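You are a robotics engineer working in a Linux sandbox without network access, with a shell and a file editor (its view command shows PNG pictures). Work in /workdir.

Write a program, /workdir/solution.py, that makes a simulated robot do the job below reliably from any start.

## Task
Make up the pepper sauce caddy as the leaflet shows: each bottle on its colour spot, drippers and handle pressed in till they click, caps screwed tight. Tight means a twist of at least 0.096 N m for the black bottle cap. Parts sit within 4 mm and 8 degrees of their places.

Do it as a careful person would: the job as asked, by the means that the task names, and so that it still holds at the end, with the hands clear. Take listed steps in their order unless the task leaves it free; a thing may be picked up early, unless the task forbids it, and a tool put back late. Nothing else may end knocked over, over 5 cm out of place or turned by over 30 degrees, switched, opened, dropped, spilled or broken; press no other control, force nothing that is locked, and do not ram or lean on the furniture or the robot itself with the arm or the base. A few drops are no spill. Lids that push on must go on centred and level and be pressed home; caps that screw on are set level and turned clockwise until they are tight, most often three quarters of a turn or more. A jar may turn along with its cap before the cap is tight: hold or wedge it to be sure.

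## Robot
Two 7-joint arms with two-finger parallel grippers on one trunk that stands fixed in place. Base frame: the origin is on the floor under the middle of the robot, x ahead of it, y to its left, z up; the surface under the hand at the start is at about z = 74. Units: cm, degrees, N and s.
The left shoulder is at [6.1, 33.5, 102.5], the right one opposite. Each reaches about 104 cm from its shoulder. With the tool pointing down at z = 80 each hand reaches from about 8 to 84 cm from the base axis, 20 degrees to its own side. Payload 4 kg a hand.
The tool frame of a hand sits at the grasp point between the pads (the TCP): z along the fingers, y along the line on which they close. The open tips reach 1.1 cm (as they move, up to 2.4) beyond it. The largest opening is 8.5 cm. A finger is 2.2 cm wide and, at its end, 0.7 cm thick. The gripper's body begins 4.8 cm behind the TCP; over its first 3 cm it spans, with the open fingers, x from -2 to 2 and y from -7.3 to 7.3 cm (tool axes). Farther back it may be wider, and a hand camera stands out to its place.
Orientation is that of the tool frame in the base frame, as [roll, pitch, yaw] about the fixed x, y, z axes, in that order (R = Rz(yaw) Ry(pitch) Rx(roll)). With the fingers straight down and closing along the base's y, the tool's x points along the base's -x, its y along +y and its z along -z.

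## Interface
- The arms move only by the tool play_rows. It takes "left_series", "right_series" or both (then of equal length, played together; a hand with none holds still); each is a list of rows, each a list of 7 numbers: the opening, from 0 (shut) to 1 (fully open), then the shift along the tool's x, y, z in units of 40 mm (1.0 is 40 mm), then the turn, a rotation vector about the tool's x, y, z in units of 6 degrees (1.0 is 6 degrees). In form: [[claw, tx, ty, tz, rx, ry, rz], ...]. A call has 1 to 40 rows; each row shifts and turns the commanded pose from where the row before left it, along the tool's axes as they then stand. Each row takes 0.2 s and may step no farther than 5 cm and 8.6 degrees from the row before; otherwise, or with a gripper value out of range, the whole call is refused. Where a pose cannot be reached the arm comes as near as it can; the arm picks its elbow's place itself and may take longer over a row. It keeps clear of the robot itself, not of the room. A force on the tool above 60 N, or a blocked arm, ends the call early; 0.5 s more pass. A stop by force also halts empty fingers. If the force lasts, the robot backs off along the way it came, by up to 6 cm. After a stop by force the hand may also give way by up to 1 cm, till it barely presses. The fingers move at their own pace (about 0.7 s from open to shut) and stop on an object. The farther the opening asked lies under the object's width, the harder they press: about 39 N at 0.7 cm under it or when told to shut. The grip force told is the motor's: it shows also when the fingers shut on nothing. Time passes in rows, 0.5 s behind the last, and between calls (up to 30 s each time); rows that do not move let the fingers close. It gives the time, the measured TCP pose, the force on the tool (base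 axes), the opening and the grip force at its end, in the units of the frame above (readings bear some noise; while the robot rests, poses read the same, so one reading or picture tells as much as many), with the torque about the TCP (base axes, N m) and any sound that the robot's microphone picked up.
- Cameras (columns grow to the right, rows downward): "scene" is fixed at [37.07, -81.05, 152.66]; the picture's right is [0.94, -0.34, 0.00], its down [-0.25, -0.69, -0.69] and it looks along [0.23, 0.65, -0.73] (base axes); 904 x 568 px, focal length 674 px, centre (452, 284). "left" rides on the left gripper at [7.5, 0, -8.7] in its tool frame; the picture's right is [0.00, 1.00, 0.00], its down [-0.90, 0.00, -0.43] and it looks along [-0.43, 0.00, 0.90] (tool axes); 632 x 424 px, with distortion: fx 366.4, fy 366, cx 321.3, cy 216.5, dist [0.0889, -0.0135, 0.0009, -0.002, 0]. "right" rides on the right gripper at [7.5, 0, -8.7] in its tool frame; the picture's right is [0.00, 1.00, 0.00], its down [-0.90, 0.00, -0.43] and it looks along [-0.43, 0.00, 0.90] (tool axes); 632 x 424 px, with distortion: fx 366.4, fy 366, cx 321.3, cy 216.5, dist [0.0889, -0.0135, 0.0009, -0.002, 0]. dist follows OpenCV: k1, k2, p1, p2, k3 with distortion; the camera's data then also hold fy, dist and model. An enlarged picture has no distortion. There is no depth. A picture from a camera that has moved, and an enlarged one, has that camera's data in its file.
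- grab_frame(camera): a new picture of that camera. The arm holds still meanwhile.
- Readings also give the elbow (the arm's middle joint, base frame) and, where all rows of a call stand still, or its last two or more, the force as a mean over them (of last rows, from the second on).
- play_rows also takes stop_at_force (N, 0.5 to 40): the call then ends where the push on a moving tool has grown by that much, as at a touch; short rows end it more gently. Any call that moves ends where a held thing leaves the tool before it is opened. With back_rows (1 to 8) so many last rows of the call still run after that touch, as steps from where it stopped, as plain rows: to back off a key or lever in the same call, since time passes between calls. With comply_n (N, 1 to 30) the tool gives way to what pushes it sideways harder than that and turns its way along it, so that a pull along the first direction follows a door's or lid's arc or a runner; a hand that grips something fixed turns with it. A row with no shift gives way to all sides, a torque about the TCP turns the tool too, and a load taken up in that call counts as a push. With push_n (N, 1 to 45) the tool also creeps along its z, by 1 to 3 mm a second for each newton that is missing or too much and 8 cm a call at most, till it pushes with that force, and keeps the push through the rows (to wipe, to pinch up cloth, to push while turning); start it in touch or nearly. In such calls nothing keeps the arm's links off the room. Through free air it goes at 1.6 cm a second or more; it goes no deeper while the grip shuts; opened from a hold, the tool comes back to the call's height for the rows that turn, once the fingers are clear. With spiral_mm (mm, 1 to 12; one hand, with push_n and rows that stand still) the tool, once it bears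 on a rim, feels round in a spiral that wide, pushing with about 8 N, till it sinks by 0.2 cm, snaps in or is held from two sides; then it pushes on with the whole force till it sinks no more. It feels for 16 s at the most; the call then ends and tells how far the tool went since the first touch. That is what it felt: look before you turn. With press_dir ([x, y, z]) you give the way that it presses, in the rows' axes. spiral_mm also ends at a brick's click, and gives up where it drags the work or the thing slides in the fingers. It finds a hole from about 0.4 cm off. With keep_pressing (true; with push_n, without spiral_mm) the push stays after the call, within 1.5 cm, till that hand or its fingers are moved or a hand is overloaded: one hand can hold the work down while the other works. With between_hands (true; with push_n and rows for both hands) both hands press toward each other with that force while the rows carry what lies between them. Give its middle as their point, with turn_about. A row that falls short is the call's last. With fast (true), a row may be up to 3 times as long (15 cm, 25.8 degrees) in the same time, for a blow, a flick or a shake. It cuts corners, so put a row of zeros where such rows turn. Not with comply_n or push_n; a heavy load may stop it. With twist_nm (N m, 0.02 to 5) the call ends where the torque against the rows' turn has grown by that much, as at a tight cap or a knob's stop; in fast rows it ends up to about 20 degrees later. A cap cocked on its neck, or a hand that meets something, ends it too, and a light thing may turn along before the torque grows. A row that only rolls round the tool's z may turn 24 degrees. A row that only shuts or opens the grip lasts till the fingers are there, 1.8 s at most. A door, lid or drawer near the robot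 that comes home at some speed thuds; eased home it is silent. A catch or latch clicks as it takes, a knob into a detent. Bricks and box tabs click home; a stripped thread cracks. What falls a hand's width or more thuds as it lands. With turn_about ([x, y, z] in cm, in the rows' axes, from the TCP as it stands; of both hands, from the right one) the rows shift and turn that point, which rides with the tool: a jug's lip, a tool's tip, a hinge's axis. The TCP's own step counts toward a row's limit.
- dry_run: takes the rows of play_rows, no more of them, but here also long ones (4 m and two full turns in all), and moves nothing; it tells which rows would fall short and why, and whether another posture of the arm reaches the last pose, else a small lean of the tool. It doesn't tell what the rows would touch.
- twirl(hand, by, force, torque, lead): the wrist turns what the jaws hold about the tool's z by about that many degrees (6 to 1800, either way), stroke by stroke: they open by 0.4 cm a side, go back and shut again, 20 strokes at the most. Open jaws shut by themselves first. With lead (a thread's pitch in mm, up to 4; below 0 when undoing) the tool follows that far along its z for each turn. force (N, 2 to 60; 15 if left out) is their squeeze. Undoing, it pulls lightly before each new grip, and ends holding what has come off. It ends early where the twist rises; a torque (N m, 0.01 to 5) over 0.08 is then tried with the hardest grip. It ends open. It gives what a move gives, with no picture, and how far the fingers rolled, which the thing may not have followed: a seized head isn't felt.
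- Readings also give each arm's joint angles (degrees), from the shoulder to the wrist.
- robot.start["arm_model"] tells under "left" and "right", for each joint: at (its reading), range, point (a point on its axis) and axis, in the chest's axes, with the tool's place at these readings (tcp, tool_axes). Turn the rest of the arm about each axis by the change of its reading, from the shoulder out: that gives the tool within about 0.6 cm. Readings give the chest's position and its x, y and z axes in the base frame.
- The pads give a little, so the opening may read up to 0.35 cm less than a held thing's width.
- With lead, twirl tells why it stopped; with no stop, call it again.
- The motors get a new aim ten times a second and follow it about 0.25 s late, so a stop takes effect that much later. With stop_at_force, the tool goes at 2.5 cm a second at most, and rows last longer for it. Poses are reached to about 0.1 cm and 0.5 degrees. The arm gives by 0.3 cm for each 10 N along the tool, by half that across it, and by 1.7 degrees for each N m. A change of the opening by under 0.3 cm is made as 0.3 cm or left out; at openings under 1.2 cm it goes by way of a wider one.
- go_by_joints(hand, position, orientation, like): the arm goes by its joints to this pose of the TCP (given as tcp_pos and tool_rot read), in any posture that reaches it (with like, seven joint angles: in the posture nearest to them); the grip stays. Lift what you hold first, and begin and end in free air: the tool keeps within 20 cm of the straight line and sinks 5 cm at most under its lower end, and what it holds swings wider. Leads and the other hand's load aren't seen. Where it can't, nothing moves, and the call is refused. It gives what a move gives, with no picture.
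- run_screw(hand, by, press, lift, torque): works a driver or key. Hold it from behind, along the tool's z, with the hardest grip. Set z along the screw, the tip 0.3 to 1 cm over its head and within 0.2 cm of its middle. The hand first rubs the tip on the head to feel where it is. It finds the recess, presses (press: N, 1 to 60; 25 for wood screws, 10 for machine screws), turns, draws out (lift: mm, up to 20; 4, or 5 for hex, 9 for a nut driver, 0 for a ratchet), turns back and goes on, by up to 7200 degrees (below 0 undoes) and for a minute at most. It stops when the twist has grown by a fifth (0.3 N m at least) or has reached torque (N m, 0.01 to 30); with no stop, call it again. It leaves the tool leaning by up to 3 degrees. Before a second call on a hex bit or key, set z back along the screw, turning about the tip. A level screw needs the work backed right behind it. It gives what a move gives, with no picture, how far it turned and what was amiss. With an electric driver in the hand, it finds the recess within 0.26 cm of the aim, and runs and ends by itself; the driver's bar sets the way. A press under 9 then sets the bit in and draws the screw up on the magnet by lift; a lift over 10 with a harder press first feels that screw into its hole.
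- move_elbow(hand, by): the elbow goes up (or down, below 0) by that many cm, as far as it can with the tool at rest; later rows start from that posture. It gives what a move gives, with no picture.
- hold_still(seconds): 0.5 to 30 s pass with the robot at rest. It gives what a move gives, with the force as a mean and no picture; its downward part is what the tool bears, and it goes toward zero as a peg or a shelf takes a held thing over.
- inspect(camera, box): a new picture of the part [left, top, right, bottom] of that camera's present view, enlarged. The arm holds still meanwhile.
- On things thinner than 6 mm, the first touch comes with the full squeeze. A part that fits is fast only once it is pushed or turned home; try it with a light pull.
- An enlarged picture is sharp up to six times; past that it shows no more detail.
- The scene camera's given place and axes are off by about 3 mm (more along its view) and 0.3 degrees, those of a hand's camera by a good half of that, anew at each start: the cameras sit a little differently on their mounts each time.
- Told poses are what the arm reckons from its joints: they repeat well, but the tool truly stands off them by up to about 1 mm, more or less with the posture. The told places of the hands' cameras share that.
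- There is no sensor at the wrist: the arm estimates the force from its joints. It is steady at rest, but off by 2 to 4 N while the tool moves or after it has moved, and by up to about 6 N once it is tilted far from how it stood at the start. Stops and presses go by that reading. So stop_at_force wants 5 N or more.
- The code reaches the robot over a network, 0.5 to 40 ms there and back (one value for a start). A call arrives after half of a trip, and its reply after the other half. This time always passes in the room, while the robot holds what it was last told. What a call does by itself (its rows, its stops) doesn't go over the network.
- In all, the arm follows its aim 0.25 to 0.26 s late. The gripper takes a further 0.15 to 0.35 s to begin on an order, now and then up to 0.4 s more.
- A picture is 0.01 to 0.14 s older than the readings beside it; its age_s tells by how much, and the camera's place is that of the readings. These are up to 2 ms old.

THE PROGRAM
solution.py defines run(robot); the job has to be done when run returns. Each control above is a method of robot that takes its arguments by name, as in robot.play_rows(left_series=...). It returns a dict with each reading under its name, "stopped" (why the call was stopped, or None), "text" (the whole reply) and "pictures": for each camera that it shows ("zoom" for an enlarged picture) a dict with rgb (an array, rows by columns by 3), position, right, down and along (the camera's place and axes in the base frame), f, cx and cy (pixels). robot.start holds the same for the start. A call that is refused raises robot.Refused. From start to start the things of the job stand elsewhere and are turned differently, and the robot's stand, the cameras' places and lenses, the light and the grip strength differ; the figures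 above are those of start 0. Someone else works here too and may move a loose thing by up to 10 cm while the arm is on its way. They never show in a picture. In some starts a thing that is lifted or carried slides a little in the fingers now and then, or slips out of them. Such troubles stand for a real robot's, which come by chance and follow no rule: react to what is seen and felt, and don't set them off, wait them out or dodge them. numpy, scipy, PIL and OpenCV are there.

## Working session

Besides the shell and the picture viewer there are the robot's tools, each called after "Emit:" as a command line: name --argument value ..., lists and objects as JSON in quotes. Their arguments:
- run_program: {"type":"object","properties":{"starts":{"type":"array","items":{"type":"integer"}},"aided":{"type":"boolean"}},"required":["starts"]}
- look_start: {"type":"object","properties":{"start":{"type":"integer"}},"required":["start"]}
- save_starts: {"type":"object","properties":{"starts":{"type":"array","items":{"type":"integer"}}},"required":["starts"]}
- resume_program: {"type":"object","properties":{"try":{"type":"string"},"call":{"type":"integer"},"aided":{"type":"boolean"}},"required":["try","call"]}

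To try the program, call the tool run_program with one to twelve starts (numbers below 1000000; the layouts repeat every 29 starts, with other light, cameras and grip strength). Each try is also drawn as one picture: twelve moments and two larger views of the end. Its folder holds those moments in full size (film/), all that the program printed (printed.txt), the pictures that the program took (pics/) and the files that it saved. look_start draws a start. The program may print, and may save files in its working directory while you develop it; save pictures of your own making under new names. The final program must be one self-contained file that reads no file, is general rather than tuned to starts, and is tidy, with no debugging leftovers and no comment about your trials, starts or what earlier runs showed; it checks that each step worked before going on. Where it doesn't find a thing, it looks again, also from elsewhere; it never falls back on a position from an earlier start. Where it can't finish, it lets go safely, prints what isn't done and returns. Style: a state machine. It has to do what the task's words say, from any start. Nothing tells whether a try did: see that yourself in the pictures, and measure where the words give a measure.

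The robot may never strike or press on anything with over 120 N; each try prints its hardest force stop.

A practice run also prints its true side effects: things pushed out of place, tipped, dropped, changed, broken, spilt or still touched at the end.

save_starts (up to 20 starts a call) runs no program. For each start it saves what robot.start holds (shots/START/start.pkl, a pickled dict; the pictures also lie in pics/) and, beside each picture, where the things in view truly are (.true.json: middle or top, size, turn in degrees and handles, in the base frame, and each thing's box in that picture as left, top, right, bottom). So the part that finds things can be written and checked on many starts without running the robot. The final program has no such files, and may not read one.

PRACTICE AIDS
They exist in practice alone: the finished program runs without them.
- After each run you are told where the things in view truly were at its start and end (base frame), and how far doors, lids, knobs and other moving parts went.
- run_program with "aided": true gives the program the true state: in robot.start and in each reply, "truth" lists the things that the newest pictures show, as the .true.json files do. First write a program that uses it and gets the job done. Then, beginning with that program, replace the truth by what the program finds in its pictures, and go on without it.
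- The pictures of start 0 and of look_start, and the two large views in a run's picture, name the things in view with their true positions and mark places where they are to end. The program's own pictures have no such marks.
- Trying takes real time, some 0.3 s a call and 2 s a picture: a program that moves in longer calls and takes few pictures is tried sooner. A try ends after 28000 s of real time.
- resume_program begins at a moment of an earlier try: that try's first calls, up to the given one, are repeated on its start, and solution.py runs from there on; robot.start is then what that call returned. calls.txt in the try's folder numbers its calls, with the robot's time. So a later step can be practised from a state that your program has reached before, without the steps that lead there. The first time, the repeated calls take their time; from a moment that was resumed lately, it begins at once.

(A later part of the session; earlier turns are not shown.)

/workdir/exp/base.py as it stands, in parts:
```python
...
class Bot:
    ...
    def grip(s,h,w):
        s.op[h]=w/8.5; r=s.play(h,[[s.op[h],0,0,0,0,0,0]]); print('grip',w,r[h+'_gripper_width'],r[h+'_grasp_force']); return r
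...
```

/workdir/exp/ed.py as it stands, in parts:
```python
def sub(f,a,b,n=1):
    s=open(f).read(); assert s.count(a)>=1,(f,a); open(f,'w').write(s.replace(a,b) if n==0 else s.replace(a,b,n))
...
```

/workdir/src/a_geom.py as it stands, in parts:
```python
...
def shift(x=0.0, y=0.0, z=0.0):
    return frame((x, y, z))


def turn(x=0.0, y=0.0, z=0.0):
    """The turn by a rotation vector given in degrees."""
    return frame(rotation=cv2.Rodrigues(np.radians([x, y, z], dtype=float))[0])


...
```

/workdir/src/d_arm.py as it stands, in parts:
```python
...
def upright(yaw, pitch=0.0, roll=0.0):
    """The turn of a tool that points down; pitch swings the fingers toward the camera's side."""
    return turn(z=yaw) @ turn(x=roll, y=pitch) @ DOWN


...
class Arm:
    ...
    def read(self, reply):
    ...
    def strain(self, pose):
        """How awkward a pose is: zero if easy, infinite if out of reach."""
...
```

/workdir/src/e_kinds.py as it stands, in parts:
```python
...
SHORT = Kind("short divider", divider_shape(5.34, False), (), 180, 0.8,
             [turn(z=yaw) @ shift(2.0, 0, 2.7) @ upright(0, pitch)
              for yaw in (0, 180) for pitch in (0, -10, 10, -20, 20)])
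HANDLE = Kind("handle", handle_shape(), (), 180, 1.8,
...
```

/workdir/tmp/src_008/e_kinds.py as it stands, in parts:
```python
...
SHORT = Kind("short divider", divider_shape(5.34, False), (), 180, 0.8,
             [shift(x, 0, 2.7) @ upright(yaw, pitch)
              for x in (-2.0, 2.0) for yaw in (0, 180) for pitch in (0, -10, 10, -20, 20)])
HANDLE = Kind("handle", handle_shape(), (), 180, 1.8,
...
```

```bash
cd /workdir && cat src/g_plan.py
```

```text
# ----------------------------------------------------------------------------
# Grips and ways that keep clear of the things on the table
# ----------------------------------------------------------------------------

STANDOFF = 6.0          # the hand looks at a thing from this far behind its grip
SPARE = 2.0             # the fingers open this much wider than a thing to take it
LET_GO = 1.4            # and this much to leave it


def clearance(points, radii, things):
    """The smallest gap between some balls and the things."""
    gap = 9.0
    for thing in things:
        local = apply(inverse(thing.pose), points)
        near = norm(local[:, :2]) - radii < thing.kind.radius + 3
        if near.any():
            gap = min(gap, (thing.kind.shape.distance(local[near]) - radii[near]).min())
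    return float(gap)


def hand_clearance(pose, width, things):
    balls = hand_balls(round(width, 1))
    points = apply(pose, balls[:, :3])
    return min(clearance(points, balls[:, 3], things), (points[:, 2] - balls[:, 3]).min() - TABLE)


def part_clearance(kind, pose, things):
    return clearance(apply(pose, kind.outline), np.zeros(len(kind.outline)), things)


def crowding(gap):
    return np.inf if gap < 0.12 else (max(0.0, 1.5 - gap) / 0.7) ** 2


def headroom(arm, goal, things):
    """The tool's height at which it passes over the loose things near its way, even if they were moved."""
    way = np.linspace(arm.aim[:2, 3], goal[:2, 3], 20)
    tops = [thing.kind.height for thing in things if thing.carrier is None and thing.kind.width
            and norm(way - thing.pose[:2, 3]).min() < 18]
    hanging = finger_tip(arm.opening)
    if arm.held:
        hanging = goal[2, 3] - apply(goal @ arm.held.local, arm.held.kind.outline)[:, 2].min()
    return TABLE + max(tops, default=0) + 1.0 + hanging


def route(arm, goal, things):
    """The lowest clear way to a pose: up, across and down."""
    def gap(pose):
        room = hand_clearance(pose, max(arm.width, arm.opening), things)
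        if arm.held:
            load = pose @ arm.held.local
            room = min(room, part_clearance(arm.held.kind, load, things),
                       apply(load, arm.held.kind.outline)[:, 2].min() - TABLE)
        return room

    def clear(path, needed):
        return all(gap(pose) >= needed for pose in path)

    start, step = arm.aim, 3.0 if arm.held else 4.0
    spin, at_start, at_goal = arm.spin_to(goal), gap(start), gap(goal)
    if apart(start, goal) < 1.5 and abs(spin) < 10 and clear(line(start, goal, 1.0), min(at_start, at_goal, 1) - 0.3):
        return line(start, goal, step)
    lowest = max(start[2, 3], goal[2, 3])
    if apart(start, goal) > 8:
        lowest = max(lowest, headroom(arm, goal, things))
    for height in np.arange(lowest, TABLE + 42, 1.5):
        up, over = (arm.within_reach(shift(z=height - pose[2, 3]) @ pose) for pose in (start, goal))
        if (clear(line(up, over, 2.0, spin), 2.2) and clear(line(start, up, 1.5), min(at_start, 1) - 0.3)
                and clear(line(over, goal, 1.5), min(at_goal, 1) - 0.3)):
            return line(start, up, step) + [up] + line(up, over, step, spin) + [over] + line(over, goal, step)
    raise Trouble(f"no clear way for the {arm.side} hand")


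class Grasp:
    """A way to take a thing: the tool's poses from the look to the grip, and from there until it is free."""

    def __init__(self, arm, thing, grip):
        self.arm, self.thing, self.grip = arm, thing, grip

    def ways(self):
        thing = self.thing
        if thing.kind is SHORT and thing.carrier:
            return self.under_the_handle()
        at = thing.pose @ self.grip
        return [at @ shift(z=-STANDOFF), at], [shift(z=3.0) @ at]

    def under_the_handle(self):
        """The short divider stands so near the handle that the hand has to lean away from that."""
        rack = self.thing.carrier.pose
        plate = inverse(rack) @ self.thing.pose
        plate = shift(plate[0, 3], 0, RACK_FLOOR) @ turn(z=180 * round(heading(plate) / 180))

        def leaning(angle, about, lift=0.0):
            return rack @ shift(z=about + lift) @ turn(x=angle) @ shift(z=-about) @ plate @ self.grip

        return ([leaning(20, 3.2) @ shift(z=-STANDOFF), leaning(20, 3.2), leaning(7.5, 1.0)],
                [leaning(10, 1.0, 0.5), leaning(16, 1.0, 1.0), leaning(22, 1.0, 1.8), leaning(22, 1.0, 4.0)])

    def strain(self):
        way_in, way_out = self.ways()
        slant = lean(self.grip) / (8 if self.thing.kind is CAP else 15)
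        return max(self.arm.strain(pose) for pose in way_in + way_out) + slant ** 2

    def crowding(self, things):
        thing, (way_in, way_out) = self.thing, self.ways()
        others = [other for other in things if other is not thing]
        poses = [pose for a, b in zip(way_in, way_in[1:]) for pose in line(a, b, 2.0)] + way_in[:1]
        gap = min([hand_clearance(pose, thing.kind.width + SPARE, others) for pose in poses]
                  + [hand_clearance(pose, thing.kind.width, others) for pose in way_in[-1:] + way_out])
        eye, sight = (way_in[0] @ self.arm.camera)[:3, 3], apply(thing.pose, thing.kind.outline)
        hidden = np.any([other.kind.shape.hides(apply(inverse(other.pose), sight), apply(inverse(other.pose), eye))
                         for other in others if other is not thing.carrier and apart(other.pose, thing.pose) < 20]
                        + [np.zeros(len(sight), bool)], 0)
        return crowding(gap) + 6 * hidden.mean()


def cheapest(options, first_cost, further_cost):
    """The option with the least sum of two costs, and that sum; the dearer cost is reckoned only where needed."""
    best, least = None, np.inf
    for cost, option in sorted(((first_cost(o), o) for o in options), key=lambda pair: pair[0]):
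        if cost >= least:
            break
        cost += further_cost(option)
        if cost < least:
            best, least = option, cost
    return best, least


def viewpoint(arm, target, pose, distance):
    """The tool's pose, turned as given, from which its camera looks at a point from that far."""
    camera = pose @ arm.camera
    return shift(*np.array(target) - distance * camera[:3, 2] - camera[:3, 3]) @ pose


def lookouts(arm, point, things, count):
    """Poses from which the hand's camera sees a place on the table from different sides."""
    def cost(pose):
        room = hand_clearance(pose, arm.opening, things)
        if arm.held:
            room = min(room, part_clearance(arm.held.kind, pose @ arm.held.local, things))
        eye = (pose @ arm.camera)[:3, 3]
        hidden = [t.kind.shape.hides(apply(inverse(t.pose), point + circle(3, 0.5)), apply(inverse(t.pose), eye))
                  for t in things]
        return arm.strain(pose) + crowding(room - 2) + 4 * np.any(hidden, 0).mean()

    turns = [turn(z=yaw) @ frame(rotation=arm.aim[:3, :3]) if arm.held else upright(yaw, pitch)
             for yaw in range(0, 360, 20) for pitch in ((0,) if arm.held else (0, 15, 30))]
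    poses = [viewpoint(arm, point, pose, distance) for pose in turns for distance in (36, 44)]
    costs, sights = np.array([cost(p) for p in poses]), np.array([(p @ arm.camera)[:3, 2] for p in poses])
    for _ in range(count):
        best = costs.argmin()
        if costs[best] < np.inf:
            yield poses[best]
        costs += 6 * np.exp(-(norm(sights - sights[best]) / 0.4) ** 2)
```

```bash
cd /workdir && cat src/h_job.py
```

```text
# ----------------------------------------------------------------------------
# The job as a state machine
# ----------------------------------------------------------------------------

# Views of the table for the left hand (mirrored for the right): x, y, the tool's yaw and pitch, distance.
SIDE_VIEWS = ((58, 30, 40, 0, 48), (72, 30, 180, 36, 46), (52, 40, -70, 0, 42))
MIDDLE_VIEWS = ((76, -4, 150, 40, 46), (60, 2, 20, 0, 48))
PARKED = SIDE_VIEWS[-1]
# Where a part bears on the rim, the next tries go aside by these steps: toward the camera, across, and turned.
ASIDE = ((0, 0, 0), (0, 0, 0), (1, 0, 0), (-1, 0, 0), (0, 1, 0), (0, -1, 0), (0, 0, 1), (0, 0, -1),
         (2, 0, 0), (-2, 0, 0), (1, 1, 0), (-1, -1, 0), (1, -1, 0), (-1, 1, 0))
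TIGHT = 0.22            # N m: well over what a tight cap needs, as the arm's reading is rough
EASY_REACH = 63.0       # level distance from a shoulder to the caddy up to which the hand can stand upright


class Missing(Trouble):
    def __init__(self, thing):
        super().__init__(f"the {thing.kind.name} is not where it was")
        self.thing = thing


class Step:
    """One part to be put into its seat on a base.

    Heights over the seat: at entry the two meet, from gap above that the hand aims, and at slack the part
    counts as in."""

    def __init__(self, name, kind, base, seat, entry, gap, slack=0.35):
        self.name, self.kind, self.base, self.seat = name, kind, base, seat
        self.entry, self.gap, self.slack = entry, gap, slack
        self.part, self.troubles = None, 0

    def seats(self):
        return [self.seat @ turn(z=yaw) for yaw in range(0, 360, self.kind.period or 15)]


class Job:
    def __init__(self, robot):
        self.arms = [Arm(robot, side) for side in ("right", "left")]
        self.arm = self.arms[-1]
        self.things, self.steps, self.undone = [], [], []
        self.grasp = self.seat = self.lost = None
        self.misses = self.clicks = 0

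    def run(self):
        state = self.survey
        while state:
            try:
                state = state()
            except Trouble as trouble:
                state = self.recover(trouble)

    # Helpers

    @property
    def step(self):
        return self.steps[0]

    @property
    def caddy(self):
        return self.all_of(CADDY)[0]

    def all_of(self, kind):
        return [thing for thing in self.things if thing.kind is kind]

    def obstacles(self, *but):
        return [thing for thing in self.things if not isinstance(thing.carrier, Arm) and thing not in but]

    def travel(self, arm, goal):
        arm.go(route(arm, goal, self.obstacles()))

    def take_post(self, arm, post):
        x, y, yaw, pitch, distance = post
        pose = viewpoint(arm, (x, arm.outward * y, TABLE), upright(arm.outward * yaw, pitch), distance)
        if arm.joints[1] < 0:
            arm.unwind(pose)
        self.travel(arm, pose)

    def use(self, arm):
        if arm is not self.arm:
            self.take_post(self.arm, PARKED)
            self.arm = arm

    def sight(self, thing, spread, points=None):
        """Looks closely at a thing and corrects its pose; spread is the doubt in its own frame."""
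        arm, pose = self.arm, thing.pose
        if points is None:
            points = thing.kind.outline
        view = arm.look(np.vstack([apply(pose, points) + 2.5 * spread[0] * side for side in (X, -X, Y, -Y)]))
        view.blockers += [(other.kind.shape, other.pose, 0.05) for other in self.obstacles(thing)
                          if apart(other.pose, pose) < 25]
        numbers, support, _ = fit_edges([view], thing.kind.shape, lambda n: pose @ nudge(n), spread)
        return support, pose @ nudge(numbers)

    def view_of_load(self):
        """A picture of the held part, with all poses in the tool's frame."""
        arm, part = self.arm, self.arm.held
        view = arm.look(np.vstack([apply(part.pose, part.kind.outline) + 0.7 * side for side in (X, -X, Y, -Y)]))
        view.blockers = view.blockers[:1] + [(other.kind.shape, other.pose, 0.05) for other in self.obstacles()
                                             if apart(other.pose, part.pose) < 15]
        return view.seen_from(arm.pose)

    def sight_load(self, widely=True):
        """Looks how the held part sits in the fingers, in which it may have slid.

        The handle's posts are faint against the caddy, so it is looked at from several heights on the way down."""
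        arm, part = self.arm, self.arm.held
        views, pads = [self.view_of_load()], shift(z=finger_tip(arm.width) - 0.7)
        twist = {0: 0.01, 90: 2.0}.get(part.kind.period, 0.4)

        def fit(local, wide, roll):
            def local_of(n):
                return pads @ nudge([*n[:5], 0]) @ inverse(pads) @ local @ turn(z=n[5])
            spread = [0.12 * wide, 0.07, 0.1 * wide, roll, 1.2 * wide, twist]
            numbers, support, _ = fit_edges(views, part.kind.shape, local_of, spread)
            return support - 0.01 * (wide - 1), local_of(numbers)

        fits = [fit(part.local, 1, 0.4)]
        if widely and part.kind is HANDLE:
            for _ in range(2):
                arm.move(shift(z=-2.5) @ arm.aim)
                views.append(self.view_of_load())
            fits = [fit(part.local @ shift(z=BAR) @ turn(x=roll) @ shift(z=-BAR), wide, 0.8)
                    for roll in np.arange(-9, 10, 1.5) for wide in (1, 3)]
        if widely:
            fits += [fit(best_of(fits), wide, 0.4) for wide in (4, 9)]
        return fit(best_of(fits), 1, 0.4)

    def measure_load(self, widely=True):
        support, local = self.sight_load(widely)
        if support < 0.4:
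            raise Trouble(f"the {self.arm.held.kind.name} is not plain to see in the fingers")
        self.arm.held.local = local

    def measure_base(self):
        """Looks where the seat is now; a bottle with its dripper in is told by the dripper."""
        step = self.step
        target, points = step.base, None
        if step.kind is CAP:
            target, = [thing for thing in self.all_of(DRIPPER) if thing.carrier is step.base]
        if step.kind is DRIPPER:
            points = np.vstack([circle(1.6, MOUTH), circle(1.6, COLLAR)])
        support, pose = self.sight(target, [0.15, 0.15, 0.06, 0.01, 0.01, 1.0], points)
        if support < 0.5:
            support, pose = self.sight(target, [0.6, 0.6, 0.06, 0.01, 0.01, 4.0], points)
        if support < 0.45:
            raise Missing(self.caddy)
        step.base.put(pose if target is step.base else pose @ inverse(target.local), step.base.carrier)

    # States

    def survey(self):
        views = [arm.calibrate() for arm in self.arms]
        for arm, posts in zip(self.arms, (SIDE_VIEWS, MIDDLE_VIEWS[::-1] + SIDE_VIEWS[1::-1] + SIDE_VIEWS[2:])):
            for post in posts:
                self.take_post(arm, post)
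                views.append(arm.look())
        survey = Survey(views)
        for kind in [LEAFLET, CADDY, RACK, STRIP, *list(BOTTLES.values())[::-1]] + [CAP] * 4 + [DRIPPER] * 4:
            pose = survey.find(kind)
            if pose is None:
                raise Trouble(f"no {kind.name} in sight")
            found = [Thing(kind, pose)]
            if kind is RACK:
                found += [Thing(part, shift(0, y, RACK_FLOOR), found[0])
                          for part, y in ((LONG, -RACK_PITCH), (SHORT, 0), (HANDLE, RACK_PITCH))]
            for thing in found:
                survey.explain(thing)
            self.things += found
        caddy = self.caddy
        spots, floor = survey.spots(caddy), shift(z=FLOOR)
        bottles = [self.all_of(BOTTLES[colour])[0] for colour in COLOURS]
        self.steps = [Step("long divider", LONG, caddy, floor, RIM - FLOOR, 2.0),
                      Step("short divider", SHORT, caddy, floor @ turn(z=90), RIM - FLOOR, 2.0)]
        self.steps += [Step(colour + " bottle", BOTTLES[colour], caddy, shift(*spots[colour]), RIM - FLOOR, 2.0)
                       for colour in COLOURS]
        self.steps += [Step("dripper of the " + bottle.kind.name, DRIPPER, bottle, shift(z=MOUTH - PLUG),
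                            PLUG, 3.0, 0.45) for bottle in bottles]
        self.steps += [Step("cap of the " + bottle.kind.name, CAP, bottle, shift(z=COLLAR + 0.1), 2.4, 4.5, 1.8)
                       for bottle in bottles]
        self.steps.append(Step("handle", HANDLE, caddy, floor, SOCKET_TOP - FLOOR, 1.0, 0.6))
        if max(norm(caddy.pose[:2, 3] - arm.shoulder[:2]) for arm in self.arms) > EASY_REACH:
            self.steps.insert(0, Step("caddy", CADDY, None, None, 0.0, 1.5))
        return self.plan

    def free_places(self, caddy):
        """Free places for the caddy that both hands reach with ease, the best first."""
        others = self.obstacles(caddy)

        def cost(pose):
            far = max(norm(pose[:2, 3] - arm.shoulder[:2]) for arm in self.arms)
            gap = part_clearance(CADDY, pose, others) if far < EASY_REACH - 1 else 0
            if gap < 1.2:
                return np.inf
            return (max(0, far - 56) / 5) ** 2 + (max(0, 3 - gap) / 1.2) ** 2 + apart(pose, caddy.pose) / 20

        poses = [shift(x, y, TABLE) @ turn(z=heading(caddy.pose) + yaw)
                 for x in range(36, 60, 2) for y in range(-16, 17, 2) for yaw in range(-90, 90, 30)]
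        ranked = sorted(((cost(pose), pose) for pose in poses), key=lambda pair: pair[0])
        return [pose for value, pose in ranked[:8] if value < ranked[0][0] + 0.5]

    def hover_height(self, seat):
        """How high over its seat the part is clear of all things, whichever way it is a little off."""
        step, others = self.step, self.obstacles(*self.all_of(self.step.kind) * (self.step.kind is CADDY))
        height = 13.0 if step.kind is HANDLE else step.entry + step.gap
        while height < 16 and part_clearance(step.kind, shift(z=height) @ seat, others) < 1.4:
            height += 0.5
        return height

    def plan(self):
        """Chooses the part, the hand, the grip, and the way round that the part goes in."""
        if not self.steps:
            return self.finish
        step = self.step
        parts = [t for t in self.all_of(step.kind) if t.carrier is None or t.carrier.kind is RACK]
        seats = [step.base.pose @ seat for seat in step.seats()] if step.base else self.free_places(parts[0])
        if not seats:
            raise Trouble("no free place for the caddy")
        hover = shift(z=self.hover_height(seats[0]))
        choice = {}

        def first_cost(grasp):
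            arm = grasp.arm
            return (grasp.strain() + (1.0 if arm is not self.arm else abs(arm.spin_to(grasp.ways()[0][0])) / 500)
                    + apart(grasp.thing.pose, seats[0]) / 30)

        def further_cost(grasp):
            arm, grip, cost = grasp.arm, grasp.grip, grasp.crowding(self.obstacles())
            if cost == np.inf:
                return cost
            others, twist = self.obstacles(grasp.thing, step.base), arm.posture(grasp.thing.pose @ grip)[4]
            choice[grasp], more = cheapest(
                seats, lambda seat: (max(arm.strain(seat @ grip), arm.strain(hover @ seat @ grip))
                                     + abs(arm.posture(seat @ grip)[4] - twist) / 500),
                lambda seat: crowding(min(hand_clearance(pose @ grip, step.kind.width + LET_GO, others)
                                          for pose in (seat, hover @ seat))) / 2)
            return cost + more

        self.grasp, _ = cheapest([Grasp(arm, part, grip) for arm in self.arms for part in parts
                                  for grip in step.kind.grips], first_cost, further_cost)
        if not self.grasp:
            raise Trouble(f"no clear grip on the {step.kind.name}")
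        step.part, seat = self.grasp.thing, choice[self.grasp]
        self.seat = inverse(step.base.pose) @ seat if step.base else seat
        return self.approach

    def approach(self):
        """Brings the hand over the part and looks where it is now."""
        part = self.step.part
        self.use(self.grasp.arm)
        self.arm.opening = part.kind.width + SPARE
        self.travel(self.arm, self.grasp.ways()[0][0])
        slant = 1.5 if part.carrier else 0.01
        support, pose = self.sight(part, [0.3, 0.3, 0.06, slant, 0.01, min(8.0, 12 / part.kind.radius)
                                          if part.kind.period else 0.01])
        if support < 0.45:
            raise Missing(part)
        part.put(pose, part.carrier)
        return self.take

    def take(self):
        arm, part = self.arm, self.step.part
        way_in, way_out = self.grasp.ways()
        arm.settle(way_in[0], np.zeros((1, 3)), 0.12)
        arm.go(through(way_in, 0.5), stop_at_force=12)
        arm.set_opening(part.kind.width - 0.8)
        if abs(arm.width - part.kind.width) > 0.35:
            raise Trouble(f"the fingers closed to {arm.width:.1f} cm on the {part.kind.name}")
        part.carrier, part.local, arm.held = arm, inverse(self.grasp.grip), part
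        arm.go(through(way_in[-1:] + way_out, 0.6))
        return self.carry

    def seat_pose(self):
        return self.step.base.pose @ self.seat if self.step.base else self.seat

    def tool_over_seat(self, height):
        return shift(z=height) @ self.seat_pose() @ inverse(self.step.part.local)

    def height_left(self):
        """How far the highest point of the part's foot is over its seat."""
        part = self.step.part
        return (apply(part.pose, part.kind.foot) - apply(self.seat_pose(), part.kind.foot))[:, 2].max()

    def carry(self):
        self.misses, self.clicks = 0, self.arm.clicks
        self.travel(self.arm, self.tool_over_seat(self.hover_height(self.seat_pose())))
        return self.aim

    def aim(self):
        """Looks at the held part and at its seat, and again from nearer where the first look was from afar."""
        arm, step = self.arm, self.step
        self.measure_load()
        if not step.base:
            return self.lower
        self.measure_base()
        near, height = step.entry + step.gap, self.height_left()
        if height > near + 2:
            arm.go(through([arm.aim, self.tool_over_seat(height), self.tool_over_seat(near)], 1.5), stop_at_force=12)
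            self.measure_load(widely=False)
            self.measure_base()
        return self.enter

    def enter(self):
        """Feels the part's foot past the rim."""
        arm, step = self.arm, self.step
        along, across, turned = 0.07 * np.array(ASIDE[self.misses])
        pivot = shift(*self.seat_pose()[:3, 3]) @ turn(z=heading(arm.aim))
        aside = pivot @ shift(along, across) @ turn(z=np.degrees(turned / max(step.kind.radius, 3))) @ inverse(pivot)
        arm.settle(aside @ self.tool_over_seat(step.entry + 0.3), apply(step.part.local, step.kind.foot))
        arm.follow(line(arm.aim, shift(z=-1.1) @ arm.aim, 0.1), stop_at_force=7)
        if step.kind.radius > 4:
            self.measure_load(widely=step.kind is not HANDLE)
        return self.lower if self.height_left() < step.entry - 0.3 else self.miss

    def lower(self):
        arm, step = self.arm, self.step
        if not step.base:
            arm.move(self.tool_over_seat(0.5), 1.0)
        start, left = arm.aim, self.height_left()
        near = shift(z=-max(0.0, left - step.slack - 0.2)) @ start
        arm.follow(line(start, near, 0.35) + line(near, shift(z=-left - 0.35) @ start, 0.1), stop_at_force=9)
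        if step.base and self.height_left() > step.slack:
            return self.miss
        return {DRIPPER: self.press, HANDLE: self.push_home, CAP: self.screw}.get(step.kind, self.release)

    def miss(self):
        self.misses += 1
        self.arm.move(shift(z=self.hover_height(self.seat_pose()) - self.height_left()) @ self.arm.pose, 1.0)
        if self.misses == len(ASIDE):
            raise Trouble(f"the {self.step.kind.name} does not go in")
        return self.aim

    def let_go(self):
        """Leaves the part in its seat."""
        self.step.part.put(self.seat_pose(), self.step.base)
        self.arm.held = None
        self.arm.set_opening(self.step.kind.width + LET_GO)

    def press(self):
        """Presses the held part in till it clicks."""
        for force in (22, 30):
            self.arm.push_down(force)
            if self.arm.clicks > self.clicks:
                return self.release
        return self.push_home

    def push_home(self):
        """Lets go of the part and presses on its top with shut fingers till it clicks."""
        arm, step = self.arm, self.step
        self.let_go()
        arm.move(arm.aim @ shift(z=-4.5), 1.5)
        arm.set_opening(0)
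        yaw, top = split(arm.aim)[1], step.kind.height + (0.3 if step.kind is HANDLE else 0)
        for along in (0, -5.5, 5.5) if step.kind is HANDLE else (0,):
            point = shift(*apply(step.part.pose, (along, 0, top)))
            pose = min((point @ upright(yaw, pitch, roll) @ shift(z=-finger_tip(1.1))
                        for pitch in (0, -10, 10) for roll in (0, -10, 10)), key=lambda p: arm.strain(p) + lean(p) / 5)
            arm.move(shift(z=1.5) @ pose, 2.0)
            arm.follow(line(arm.aim, shift(z=-0.5) @ pose, 0.25), stop_at_force=8)
            arm.push_down(42)
            arm.move(shift(z=1.5) @ pose, 1.0)
        if arm.clicks == self.clicks:
            self.undone.append(f"the {step.name} did not click")
        arm.opening = 5.0
        self.travel(arm, self.seat_pose() @ self.grasp.grip @ shift(z=-STANDOFF))
        return self.check

    def screw(self):
        """Lets the cap settle on its thread, takes it with the hand upright, and runs it down to its seat."""
        arm, cap = self.arm, self.step.part
        self.let_go()
        arm.move(shift(*cap.pose[:3, 3] + 1.7 * Z) @ upright(split(arm.pose)[1]) @ shift(z=-finger_tip(CAP.width)), 1)
        return self.run_down

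    def run_down(self):
        arm = self.arm
        arm.call("twirl", hand=arm.side, by=900, force=20, torque=0.06, lead=2.5)
        arm.aim, arm.opening = arm.pose, arm.width
        return self.tighten

    def tighten(self):
        """Turns the bottle back square in its cell, then tightens the cap while bearing down, which holds
        bottle and caddy still."""
        arm = self.arm
        arm.set_opening(CAP.width - 0.8)
        arm.follow([arm.aim @ turn(z=-angle) for angle in (2, 4, 6)])
        for _ in range(2):
            if arm.push_down(20, [arm.aim @ turn(z=angle) for angle in range(1, 26)], twist_nm=TIGHT):
                self.misses += 1
                arm.set_opening(CAP.width + LET_GO)
                if self.misses < len(ASIDE) + 2:
                    self.misses = max(self.misses, len(ASIDE))
                    return self.run_down
                self.undone.append(f"the {self.step.name} did not come tight")
                break
        return self.release

    def release(self):
        self.let_go()
        self.arm.move(self.arm.aim @ shift(z=-STANDOFF), 1.5)
        return self.check

    def check(self):
        step = self.step
        support, pose = self.sight(step.part, [0.12, 0.12, 0.15, 0.5, 0.5, 1.0])
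        if support < 0.4 or norm(pose[:3, 3] - step.part.pose[:3, 3]) > 0.6:
            raise Trouble(f"the {step.kind.name} does not sit in its place")
        self.steps.pop(0)
        return self.plan

    def finish(self):
        self.take_post(self.arm, PARKED)
        for line_ in self.undone:
            print("Not done:", line_)

    def recover(self, trouble):
        arm = self.arm
        print("Trouble:", trouble)
        if not self.steps or not self.step.part:
            return None
        self.step.troubles += 1
        if self.step.troubles > 3:
            return None
        self.lost = trouble.thing if isinstance(trouble, Missing) else self.step.part
        if arm.held and not arm.has_lost_load():
            return self.search if self.lost is not arm.held else None
        if arm.held:
            arm.held.put(arm.held.pose, None)
            arm.held = None
        return self.back_off

    def back_off(self):
        arm = self.arm
        arm.aim = arm.pose
        arm.set_opening(self.step.kind.width + SPARE)
        arm.move(arm.within_reach(arm.aim @ shift(z=-STANDOFF)), 1.5)
        return self.search

    def search(self):
        """Looks from several sides for a thing that was moved or has fallen."""
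        arm, lost = self.arm, self.lost
        others = [thing for thing in self.obstacles() if not thing.rests_on(lost)]
        views = []
        for pose in lookouts(arm, np.array([*lost.pose[:2, 3], TABLE]), others, 3):
            self.travel(arm, pose)
            views.append(arm.look())
        survey = Survey(views)
        for thing in others:
            survey.explain(thing)
        pose = survey.find(lost.kind)
        if pose is None:
            raise Missing(lost)
        if lost.kind is CADDY:
            pose = pose @ turn(z=180 * round(wrap(heading(lost.pose) - heading(pose)) / 180))
        lost.put(pose, None)
        return self.carry if arm.held else self.plan


def run(robot):
    Job(robot).run()
```

```bash
cd /workdir && cat exp/dev.py exp/short.py exp/ed.py exp/fake.py exp/lib.py sm.py lg.sh build.py; ls; ls shots | head -40
```

```text
# ---------------- development logging only ----------------
import pickle, traceback, time
np.set_printoptions(precision=2, suppress=True, linewidth=200)
_L = dict(calls=0, clock=0, truth=[], fits=[], job=None, seen=set(), states=[])
_F = []
def log(*a):
    if not _F: _F.append(open("log.txt", "w"))
    print(f"[{_L['calls']} {_L['clock']:.0f}s]", *a, file=_F[0], flush=True)
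_STD = ("clock", "left_", "right_", "chest", "left joints", "right joints")
_call = Arm.call
def call(self, control, **k):
    _L["calls"] += 1
    r = _call(self, control, **k)
    _L["clock"] = r.get("clock", _L["clock"])
    if "truth" in r: _L["truth"] = r["truth"]
    if control not in ("inspect", "grab_frame"):
        extra = [l for l in r["text"].split("\n") if not l.startswith(_STD)]
        opts = {a: b for a, b in k.items() if "series" not in a and a not in ("hand", "press_dir", "position", "orientation", "like")}
        extra = [l for l in extra if not l.startswith("stopped in")]
        if extra or r["stopped"] or control != "play_rows" or "push_n" in opts:
            off = self.pose[:3, 3] - self.aim[:3, 3]
            log("    ", control, opts, "off", off, "F", self.force, "T", np.array(r[self.side + "_ft_torque"]), "w", self.width, "|", r["stopped"], "|", " / ".join(extra)[:400])
    return r
Arm.call = call
_NAMES = {id(k.shape): k.name for k in [CADDY, RACK, STRIP, LEAFLET, LONG, SHORT, HANDLE, DRIPPER, CAP, *BOTTLES.values()]}
_View_init = View.__init__
def _vi(self, picture, mount=np.eye(4)):
    _View_init(self, picture, mount); self.picture, self.mount = picture, mount
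View.__init__ = _vi
def _pack(v):
    p = dict(v.picture); p["rgb"] = cv2.imencode(".png", p["rgb"])[1].tobytes()
    return dict(picture=p, mount=v.mount, blockers=[(_NAMES.get(id(s), "fingers"), T, g) for s, T, g in v.blockers])
_look = Arm.look
def look(self, points=None):
    v = _look(self, points); v.arm = (self.pose, self.width); _L["view"] = v; return v
Arm.look = look
def _true_of(pose):
    best = None
    for t in _L["truth"]:
        d = np.array([t["centre"][0], t["centre"][1], t["foot_top_z"][0]]) - pose[:3, 3]
        if best is None or norm(d) < norm(best[0]): best = (d, t)
    return "" if best is None else f"true {best[1]['name'][:9]} d{best[0]} yaw{wrap(best[1]['yaw'] - heading(pose), 90):.0f} tilt{best[1]['tilt']}"
def _six(d): return np.concatenate([d[:3, 3], rotation_vector(d)])
def _keep(tag, thing, before, after, support):
    v = _L["view"]
    _L["fits"].append(dict(tag=tag, call=_L["calls"], state=_L["state"], kind=thing.kind.name, before=before, after=after, support=support, view=_pack(v), arm=v.arm, truth=_L["truth"]))
_sight = Job.sight
def sight(self, thing, *a, **k):
    before = thing.pose; r = _sight(self, thing, *a, **k)
    log(f"   #{len(_L['fits'])} see {thing.kind.name} sup {r[0]:.2f}", _six(inverse(before) @ r[1]), _true_of(r[1]))
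    _keep("see", thing, before, r[1], r[0]); return r
Job.sight = sight
_sl = Job.sight_load
def sight_load(self, *a, **k):
    part = self.arm.held; before = part.local; r = _sl(self, *a, **k); T = self.arm.pose
    d = np.concatenate([r[1][:3, 3] - before[:3, 3], rotation_vector(r[1] @ inverse(before))])
    log(f"   #{len(_L['fits'])} load {part.kind.name} sup {r[0]:.2f}", d, _true_of(T @ r[1]))
    _keep("load", part, T @ before, T @ r[1], r[0]); return r
Job.sight_load = sight_load
ONLY = None; SIDE_LOOK = False
class _Stop(Exception): pass
_Survey_init = Survey.__init__
def _si(self, views):
    _L.setdefault("surveys", []).append(dict(views=[(_pack(v), getattr(v, "arm", (None, 8.5))) for v in views], truth=_L["truth"], state=_snapshot(_L["job"]),
        lost=None if _L["job"].lost is None else _L["job"].things.index(_L["job"].lost), call=_L["calls"]))
    _Survey_init(self, views)
Survey.__init__ = _si
def _wrap_state(name):
    f = getattr(Job, name)
    def g(self, *a):
        _L["state"] = name; c0 = _L["calls"]
        if name == "plan": _L["states"].append((c0, _snapshot(self)))
        if name == "recover": log("TROUBLE", *a)
        if name == "tighten":
            b = self.step.base.pose; g = lambda n: min([t for t in _L["truth"] if n in t["name"]] or [dict(yaw=0, centre=[0, 0, 0])], key=lambda t: norm(t["centre"][:2] - b[:2, 3]))
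            log(f"before caddy {g('gift')['yaw']} bottle-caddy {wrap(g('sauce')['yaw'] - g('gift')['yaw'], 90)} cap-bottle {wrap(g('cap')['yaw'] - g('sauce')['yaw'])}")
        r = f(self, *a)
        note = ""
        if name == "survey" and ONLY: self.steps = [s for s in self.steps if ONLY(s)]
        if name == "search": note = f"found {self.lost.kind.name} at {self.lost.pose[:3, 3]} lean {lean(self.lost.pose):.0f} " + _true_of(self.lost.pose)
        if name == "tighten":
            b = self.step.base.pose; g = lambda n: min([t for t in _L["truth"] if n in t["name"]] or [dict(yaw=0, centre=[0, 0, 0])], key=lambda t: norm(t["centre"][:2] - b[:2, 3]))
            note = f"caddy {g('gift')['yaw']} bottle-caddy {wrap(g('sauce')['yaw'] - g('gift')['yaw'], 90)} cap-bottle {wrap(g('cap')['yaw'] - g('sauce')['yaw'])} z {g('cap')['centre'][2]}"
        if name == "plan" and self.steps and self.grasp:
            note = f"== {self.step.name}: {self.grasp.arm.side} lean {lean(self.grasp.grip):.0f} at {self.step.part.pose[:2, 3]}"
        if name in ("enter", "lower", "press") and self.steps and self.arm.held:
            note = f"left {_six(inverse(self.seat_pose()) @ self.step.part.pose)} misses {self.misses}"
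        if name == "take": note = f"w {self.arm.width} F {self.arm.force}"
        if note or name in ("survey", "finish"): log(name, note)
        return r
    g.__name__ = name
    setattr(Job, name, g)
for _n in [n for n in "survey plan approach take carry aim enter lower miss press push_home screw run_down tighten back_off release check finish recover search".split() if hasattr(Job, n)]: _wrap_state(_n)
_KINDS = {k.name: k for k in [CADDY, RACK, STRIP, LEAFLET, LONG, SHORT, HANDLE, DRIPPER, CAP, *BOTTLES.values()]}
class _P(pickle.Pickler):
    def persistent_id(self, o):
        if isinstance(o, Kind): return ("kind", o.name)
        if isinstance(o, Arm): return ("arm", o.side)
        if isinstance(o, type) and o.__name__ in ("Thing", "Step", "Grasp"): return ("class", o.__name__)
def _snapshot(job):
    idx = {id(t): i for i, t in enumerate(job.things)}
    conv = lambda v: ("thing", idx[id(v)]) if isinstance(v, Thing) else ("kind", v.name) if isinstance(v, Kind) else ("arm", v.side) if isinstance(v, Arm) else ("array", v.tolist()) if isinstance(v, np.ndarray) else ("plain", v)
    return dict(things=[{a: conv(b) for a, b in vars(t).items()} for t in job.things], steps=[{a: conv(b) for a, b in vars(s).items()} for s in job.steps],
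                arm=job.arm.side, arms={a.side: (a.camera.tolist(), a.mount.tolist()) for a in job.arms})
_L["state"] = ""
def run(robot):
    job = _L["job"] = Job(robot); t0 = time.time()
    try:
        job.run()
    except Exception:
        log(traceback.format_exc()); print(traceback.format_exc()[-600:])
    finally:
        log("END real", round(time.time() - t0), "left", len(job.steps))
        pickle.dump(dict(surveys=_L.get("surveys"), fits=_L["fits"], states=_L["states"]), open("log.pkl", "wb"))
ONLY = lambda s: s.kind in (CADDY, LONG, SHORT, HANDLE) or "brown" in s.name
SIDE_LOOK = True
def sub(f,a,b,n=1):
    s=open(f).read(); assert s.count(a)>=1,(f,a); open(f,'w').write(s.replace(a,b) if n==0 else s.replace(a,b,n))
def between(f,a,b,new):
    s=open(f).read(); i=s.index(a); j=s.index(b,i) if b else len(s); open(f,'w').write(s[:i]+new+s[j:])
A,B,C,D,K,F,G,J=['/workdir/src/'+n for n in 'a_geom.py b_fit.py c_shapes.py d_arm.py e_kinds.py f_find.py g_plan.py h_job.py'.split()]
DEV='/workdir/exp/dev.py'
"kinematic dry run of the planner on true layouts (no pictures, no physics)"
exec(open('/workdir/exp/lib.py').read())
import time
NAME={'gift caddy':CADDY,'short dark divider':RACK,'dripper rack':STRIP,'white dripper':DRIPPER,'black bottle cap':CAP,**{c+' sauce bottle':BOTTLES[c] for c in COLOURS}}
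LEAF={0:(86,-21,16),1:(89,-17,-5),2:(88,-2,17),3:(83,-7,-12),4:(87,-6,6),5:(87,-14,-3),6:(86,-15,13),7:(79,-16,-6),9:(93,-8,-1),11:(83,-2,-15),12:(84,-4,-11),13:(90,6,3)}
class R: 
    class Refused(Exception): pass
ROWS=[0]
def follow(a,path,**o):
    ROWS[0]+=len(path)+2.5
    for p,q in zip([a.aim]+path,path):
        d=inverse(p)@q; assert norm(d[:3,3])<5 and norm(rotation_vector(d))<8.6,(norm(d[:3,3]),norm(rotation_vector(d)))
    tw=[a.posture(p) for p in path]
    if max(t[0] for t in tw)>a.reach+.6 or max(t[3] for t in tw)>113 or (max(abs(t[4]) for t in tw[2:]+[tw[-1]])>150 and ROWS[0]>130): print('   ! path',np.abs(tw).max(0))
    a.aim=a.pose=path[-1]; a.joints=[0,20,0,80,0,80,-a.roll_sense*a.posture(a.pose)[4]]
    a.clicks+=("push_n" in o); a.stopped=None; a.width=a.opening if not a.held else a.held.kind.width; return "twist_nm" not in o
Arm.follow=follow; Arm.unwind=lambda a,p:None; Arm.calibrate=lambda a:None; Arm.look=lambda a,p=None:None; Arm.call=lambda *a,**k:None
def so(a,w): a.opening=w; a.width=max(w,J.step.kind.width)
Arm.set_opening=so
Job.sight=lambda j,t,s,p=None:(1,t.pose); Job.sight_load=lambda j,w=0:(1,j.arm.held.local)
class Survey:
    def __init__(s,v): pass
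    def explain(s,t): pass
    def find(s,k):
        if k is LEAFLET: x,y,a=LEAF.get(S,(88,-10,0)); return shift(x,y,74)@turn(z=a)
        for t in TR:
            if NAME.get(t['name']) is k: TR.remove(t); p=tpose(t); p[2,3]=74; return p
        if k is STRIP: return shift(65,-37,74)@turn(z=90)
    def spots(s,c): return {k:np.array([a*2.7,b*2.7,.8]) for k,(a,b) in dict(green=(-1,1),brown=(1,1),red=(-1,-1),yellow=(1,-1)).items()}
op=Job.plan
def plan(j):
    t=time.time(); r=op(j)
    if j.steps:
        g=j.grasp; OUT.append(f"{j.step.kind.name[:3]}:{g.arm.side[0]}{lean(g.grip):.0f}/{g.strain():.1f}/{g.crowding(j.obstacles()):.1f}"+(f"({time.time()-t:.0f}s)" if time.time()-t>3 else '')+(f"->{j.seat[:2,3]}" if j.step.kind is CADDY else ''))
    return r
Job.plan=plan
for S in map(int,sys.argv[1:]):
    r=R(); r.start=start(S); TR=survey_views(S)[1] if S in SURV else truth(S); OUT=[]; ROWS[0]=0
    J=Job(r); t0=time.time(); J.run(); print(S,' '.join(OUT),f'rows {ROWS[0]*.2:.0f}s cpu {time.time()-t0:.0f}')
import glob,json,pickle,sys
for _f in sorted(glob.glob('/workdir/src/[a-z]_*.py')): exec(compile(open(_f).read(),_f,'exec'))
exec(open('/workdir/exp/dims.py').read())
from PIL import Image
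sys.path.insert(0,'/workdir')
from mont import mont
np.set_printoptions(precision=2,suppress=True,linewidth=170)
def start(s): return load(f'/workdir/shots/{s}/start.pkl')
def truth(s):
    th={}
    for c in ('scene','left','right'):
        for t in json.load(open(f'/workdir/shots/{s}/pics/000_{c}.true.json'))['things']: th[(t['name'],tuple(t['centre']))]=t
    return list(th.values())
def survey_views(s):
    d=load(glob.glob(f'/workdir/runs/*_start{s}/survey.pkl')[0]); out=[]
    for p,m,T,w in d['views']:
        v=View(p,m); v.blockers.append((fingers_cover(w),T,0.15)); out.append(v)
    return out,list(d['truth'].values())
def tpose(t): return shift(t['centre'][0],t['centre'][1],t['foot_top_z'][0])@turn(z=t['yaw'])
SURV=[0,1,2,3,4,5,6,7,9,11,12,13]
KINDS={k.name:k for k in [CADDY,RACK,STRIP,LEAFLET,LONG,SHORT,HANDLE,DRIPPER,CAP,*BOTTLES.values()]}
NAME={'gift caddy':CADDY,'short dark divider':RACK,'dripper rack':STRIP,'white dripper':DRIPPER,'black bottle cap':CAP,**{c+' sauce bottle':BOTTLES[c] for c in COLOURS}}
def unpack(d,arm):
    p=dict(d['picture']); p['rgb']=cv2.imdecode(np.frombuffer(p['rgb'],np.uint8),1); v=View(p,d['mount'])
    v.blockers=[(fingers_cover(arm[1]) if n=='fingers' else KINDS[n].shape,T,g) for n,T,g in d['blockers']]; return v
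def runlog(r): return load(f'/workdir/runs/{r}/log.pkl')
def show_fits(r,idx,out='/workdir/tmp/a.png',cols=3,scale=.85):
    L=runlog(r); ims=[]
    for i in idx:
        f=L['fits'][i]; v=unpack(f['view'],f['arm']); ims.append(draw(v,[(KINDS[f['kind']].shape,f['after'])]))
    mont(ims,out,cols,scale)
"compact per-step summary of runs: sm.py prefix"
import sys,glob,re
for d in sorted(glob.glob(f'runs/{sys.argv[1]}*'),key=lambda s:(s[:8],int(s.split('start')[1].split('_')[0]))):
    out=[]; t=open(d+'/log.txt').read()
    for blk in re.split(r'\n(?=\[\d+ \d+s\] plan ==)',t)[1:]:
        m=re.match(r'.*plan == (\w+)(?: of the)? ?(\w*).*?: (\w)\w+ lean (\d+)',blk)
        sup=[float(x) for x in re.findall(r'sup (\d\.\d+)',blk)]
        ent=len(re.findall(r'\] enter left',blk)); rolled=re.findall(r'rolled: ([\d]+)',blk); pushes=len(re.findall('push_n',blk))
        s=f"{m[1][:3]}{m[3]}{m[4] if m[4]!='0' else ''}"+(f" x{ent}" if ent>1 else '')+(f" s{min(sup):.2f}".replace('0.','.') if sup and min(sup)<.55 else '')+(f" r{'+'.join(rolled)}" if rolled else '')+(f" p{pushes}" if pushes>1 else '')
        for tr in re.findall(r'TROUBLE (.*)',blk): s+=f" [{tr[:48]}]"
        out.append(s)
    print(d[5:],'|'.join(out),re.findall(r'END.*',t))
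#!/bin/bash
# lg.sh run from to : compact log
sed -E 's/; the commanded pose (is now the measured one|now lies on the row.s line, as far along as the tool got)//g; s/play_rows //; s/stop_at_force/saf/; s/stopped in row ([0-9]+) \([a-z]+ hand\): the force on the tool changed by as much as was asked/STOP\1/g; s/\[ +/[/g; s/ +/ /g; s/-0\. /0 /g; s/ 0\. / 0 /g; s/ \| None \|//' runs/$1/log.txt | sed -n "${2:-1},${3:-\$}p" | cut -c1-${4:-260}
"usage: build.py [dev files...]  -> solution.py (src/*.py, then the dev files)"
import glob,sys
parts=sorted(glob.glob('/workdir/src/[a-z]_*.py'))+sys.argv[1:]
open('/workdir/solution.py','w').write(''.join(open(p).read() for p in parts))
compile(open('/workdir/solution.py').read(),'solution.py','exec')
build.py
exp
lg.sh
mont.py
pics
pm.py
runs
shots
sm.py
solution.py
src
start0
stats.py
tmp
0
1
10
11
12
13
14
2
3
4
5
6
7
8
9
```

View /workdir/start0/pics/000_scene.png

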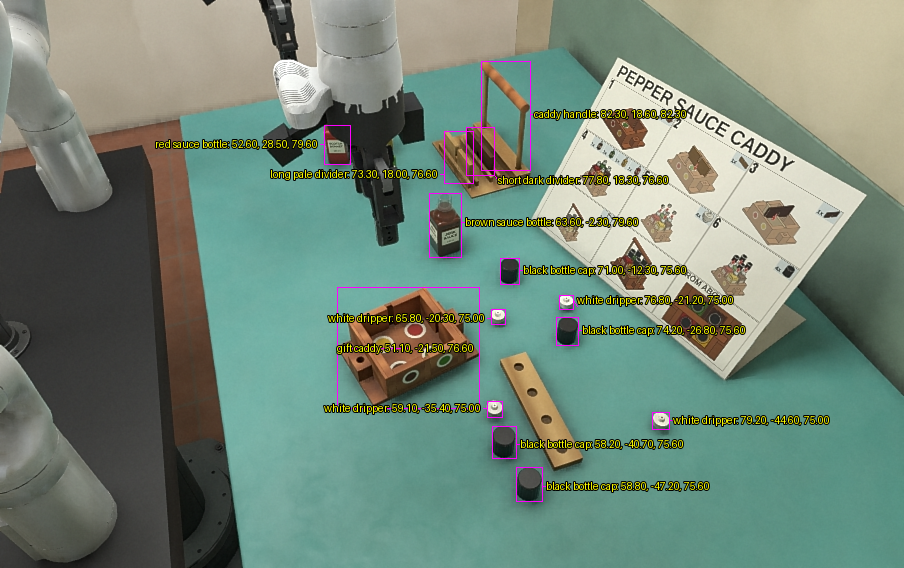

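```bash
cd /workdir && cat > tmp/e.py <<'EOF'
exec(open('exp/ed.py').read())
sub(K,"""             [turn(z=yaw) @ shift(2.0, 0, 2.7) @ upright(0, pitch)
              for yaw in (0, 180) for pitch in (0, -10, 10, -20, 20)])""","""             [shift(x, 0, 2.7) @ upright(yaw, pitch)
              for x in (-2, 2) for yaw in (0, 180) for pitch in (0, -10, 10, -20, 20)])""")
sub(G,"""        return max(self.arm.strain(pose) for pose in way_in + way_out) + slant ** 2""",
"""        camera_over_short_end = self.thing.kind is SHORT and self.grip[0, 3] * self.grip[0, 0] > 0
        return max(self.arm.strain(pose) for pose in way_in + way_out) + slant ** 2 + 4 * camera_over_short_end""")
EOF
python3 tmp/e.py && python3 build.py exp/dev.py && nproc && for s in 0 1 2 3 4 5 6 7 9 11 12 13; do (python3 exp/fake.py $s > tmp/fake_$s.txt 2>&1 &) ; done; sleep 100; cat tmp/fake_{0,1,2,3,4,5,6,7,9,11,12,13}.txt | cut -c1-330
```

```text
2
0 cad:l0/0.0/0.0->[ 42. -10.] lon:l0/0.6/0.4 sho:l0/0.1/2.2 bro:l12/0.6/0.0 gre:l0/0.0/0.0 yel:l0/0.0/0.0 red:l0/0.0/0.0 dri:r0/0.0/0.6(6s) dri:r0/0.0/0.6 dri:r10/0.4/0.7 dri:r10/0.5/0.7 cap:r0/0.0/0.0 cap:r0/0.2/0.0 cap:r0/0.0/0.0 cap:r0/0.3/0.0 han:l20/2.2/0.0 rows 498s cpu 35
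1 cad:l0/0.0/0.0->[46. -6.] lon:l0/0.1/0.4 sho:l0/1.0/2.2 bro:l0/0.0/0.0 gre:l24/2.6/0.0 yel:l24/2.6/0.0 red:l0/0.1/0.0 dri:r0/0.1/0.6(4s) dri:r0/0.0/0.6(3s) dri:r0/0.2/0.6 dri:r20/1.8/0.8 cap:r0/0.0/0.0 cap:r0/0.3/0.0 cap:r10/1.6/0.1 cap:r10/1.6/0.1 han:l20/2.0/0.0 rows 501s cpu 36
2 cad:l0/0.5/0.0(3s)->[42. -6.] lon:l0/0.0/0.4 sho:l10/2.2/2.2 bro:l0/0.0/0.0 gre:l0/0.0/0.0 yel:l0/0.0/0.0 red:l12/0.6/0.0 dri:l10/0.4/0.7(5s) dri:l10/0.4/0.7 dri:r10/0.5/0.7 dri:r10/0.4/0.7 cap:r0/0.0/0.0 cap:r0/0.3/0.0(4s) cap:r0/0.0/0.0 cap:r0/0.0/0.0 han:l20/1.8/0.0 rows 491s cpu 35
3 cad:l0/0.0/0.0(3s)->[54.  2.] lon:l0/0.0/0.4 sho:l0/0.7/2.2 bro:l12/0.7/0.0 gre:l12/0.6/0.0 yel:l0/0.0/0.0 red:l0/0.0/0.0 dri:l0/0.0/0.6(3s) dri:l10/0.7/0.7 dri:r0/0.0/0.6 dri:r0/0.5/0.6 cap:r0/0.0/0.0 cap:r0/0.2/0.0 cap:r0/0.0/0.0 cap:r0/0.4/0.0 han:l23/2.5/0.0 rows 488s cpu 36
4 lon:l0/0.0/0.4 sho:l0/0.4/2.2 bro:l0/0.0/0.0 gre:l0/0.0/0.0 yel:l0/0.0/0.0 red:l12/0.6/0.0 dri:l0/0.6/0.6(6s) dri:l10/0.5/0.7 dri:l10/0.4/0.7 dri:l20/1.8/0.8 cap:l0/0.0/0.0(4s) cap:l0/0.0/0.0(4s) cap:l0/0.0/1.3(6s) cap:r0/0.0/0.0 han:l20/1.8/0.0 rows 478s cpu 38
5 cad:l15/1.1/0.0->[44. -8.] lon:l10/0.5/0.5 sho:l0/0.2/2.2 bro:l0/0.0/0.0 gre:l0/0.0/0.0 yel:l0/0.0/0.0 red:l0/0.1/0.0 dri:l0/0.0/1.0(5s) dri:r0/0.0/0.6(5s) dri:r0/0.2/0.6 dri:r0/0.4/0.6 cap:r0/0.0/0.0 cap:r0/0.0/0.0 cap:r0/0.7/0.0 cap:r10/1.6/0.1 han:l20/2.6/0.0 rows 496s cpu 37
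6 cad:l0/0.0/0.0->[46. -6.] lon:l0/0.0/0.4 sho:l10/0.5/2.2 bro:l0/0.0/0.0 gre:l24/3.4/0.0 yel:l0/0.3/0.0 red:l0/0.0/0.0 dri:r0/0.0/0.6(5s) dri:r0/0.0/0.6 dri:r10/0.5/0.7 dri:r10/0.6/0.7 cap:r0/0.0/0.0 cap:r0/0.0/0.0 cap:r0/0.0/0.0 cap:r0/0.7/0.0 han:l20/1.8/0.0 rows 485s cpu 34
7 lon:l0/0.0/0.4 sho:l20/6.0/3.6 bro:r12/0.6/0.0 gre:r0/0.2/0.0 yel:l12/1.7/0.0 red:l12/0.7/0.0 dri:l0/0.1/0.6 dri:r0/0.0/0.6(4s) dri:r10/0.5/0.7 dri:r10/0.4/0.7 cap:r0/0.0/0.0 cap:r0/0.3/0.0(3s) cap:r0/0.6/0.0 cap:r10/1.6/0.1 han:l20/2.0/0.0 rows 489s cpu 35
9 cad:l0/0.0/0.0->[42. 10.] lon:l0/0.0/0.4 sho:l0/0.0/2.2 bro:l0/0.0/0.0 gre:l24/3.9/0.0 yel:l24/2.6/0.0 red:l0/0.0/0.0 dri:l10/0.5/0.7 dri:r0/0.0/0.6(5s) dri:r10/0.6/0.7 dri:r10/0.4/0.7 cap:r0/0.0/0.0 cap:r0/0.0/0.0 cap:r0/0.7/0.0 cap:r10/2.3/0.1 han:l20/1.8/0.0 rows 508s cpu 34
11 lon:l0/0.0/0.4 sho:l10/1.4/2.2 bro:l12/1.6/0.0 gre:l0/0.0/0.0 yel:l0/0.0/0.0 red:l0/0.0/0.0 dri:l0/0.0/0.6(4s) dri:l0/0.0/0.6 dri:l10/0.7/0.7 dri:r0/0.0/0.6 cap:r0/0.0/0.0 cap:r0/0.0/0.0 cap:r0/0.8/0.0 cap:l10/1.6/0.1 han:l20/1.8/0.0 rows 472s cpu 34
12 lon:l0/0.0/0.4 sho:r10/0.8/2.2 bro:l0/0.0/0.0 gre:l0/0.0/0.0 yel:l0/0.2/0.0 red:l12/1.1/0.0 dri:l0/0.0/0.6(3s) dri:r0/0.0/0.6(5s) dri:r0/0.0/0.6(3s) dri:r0/0.0/0.6 cap:r0/0.0/0.0 cap:r0/0.6/0.0(4s) cap:r0/0.0/0.0(3s) cap:r0/0.0/0.0 han:l20/1.8/0.0 rows 502s cpu 37
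13 lon:l0/0.0/0.4 sho:l10/0.6/2.2 bro:l0/0.0/0.0 gre:l24/2.6/0.0 yel:l12/0.6/0.0 red:l12/0.6/0.0 dri:l0/0.0/0.6(4s) dri:l10/0.4/0.7 dri:r0/0.0/0.6 dri:r20/1.8/0.8 cap:r0/0.0/0.0 cap:l0/0.1/0.0(5s) cap:l0/0.0/0.0 cap:r0/0.8/0.0 han:l20/1.8/0.0 rows 489s cpu 36
```

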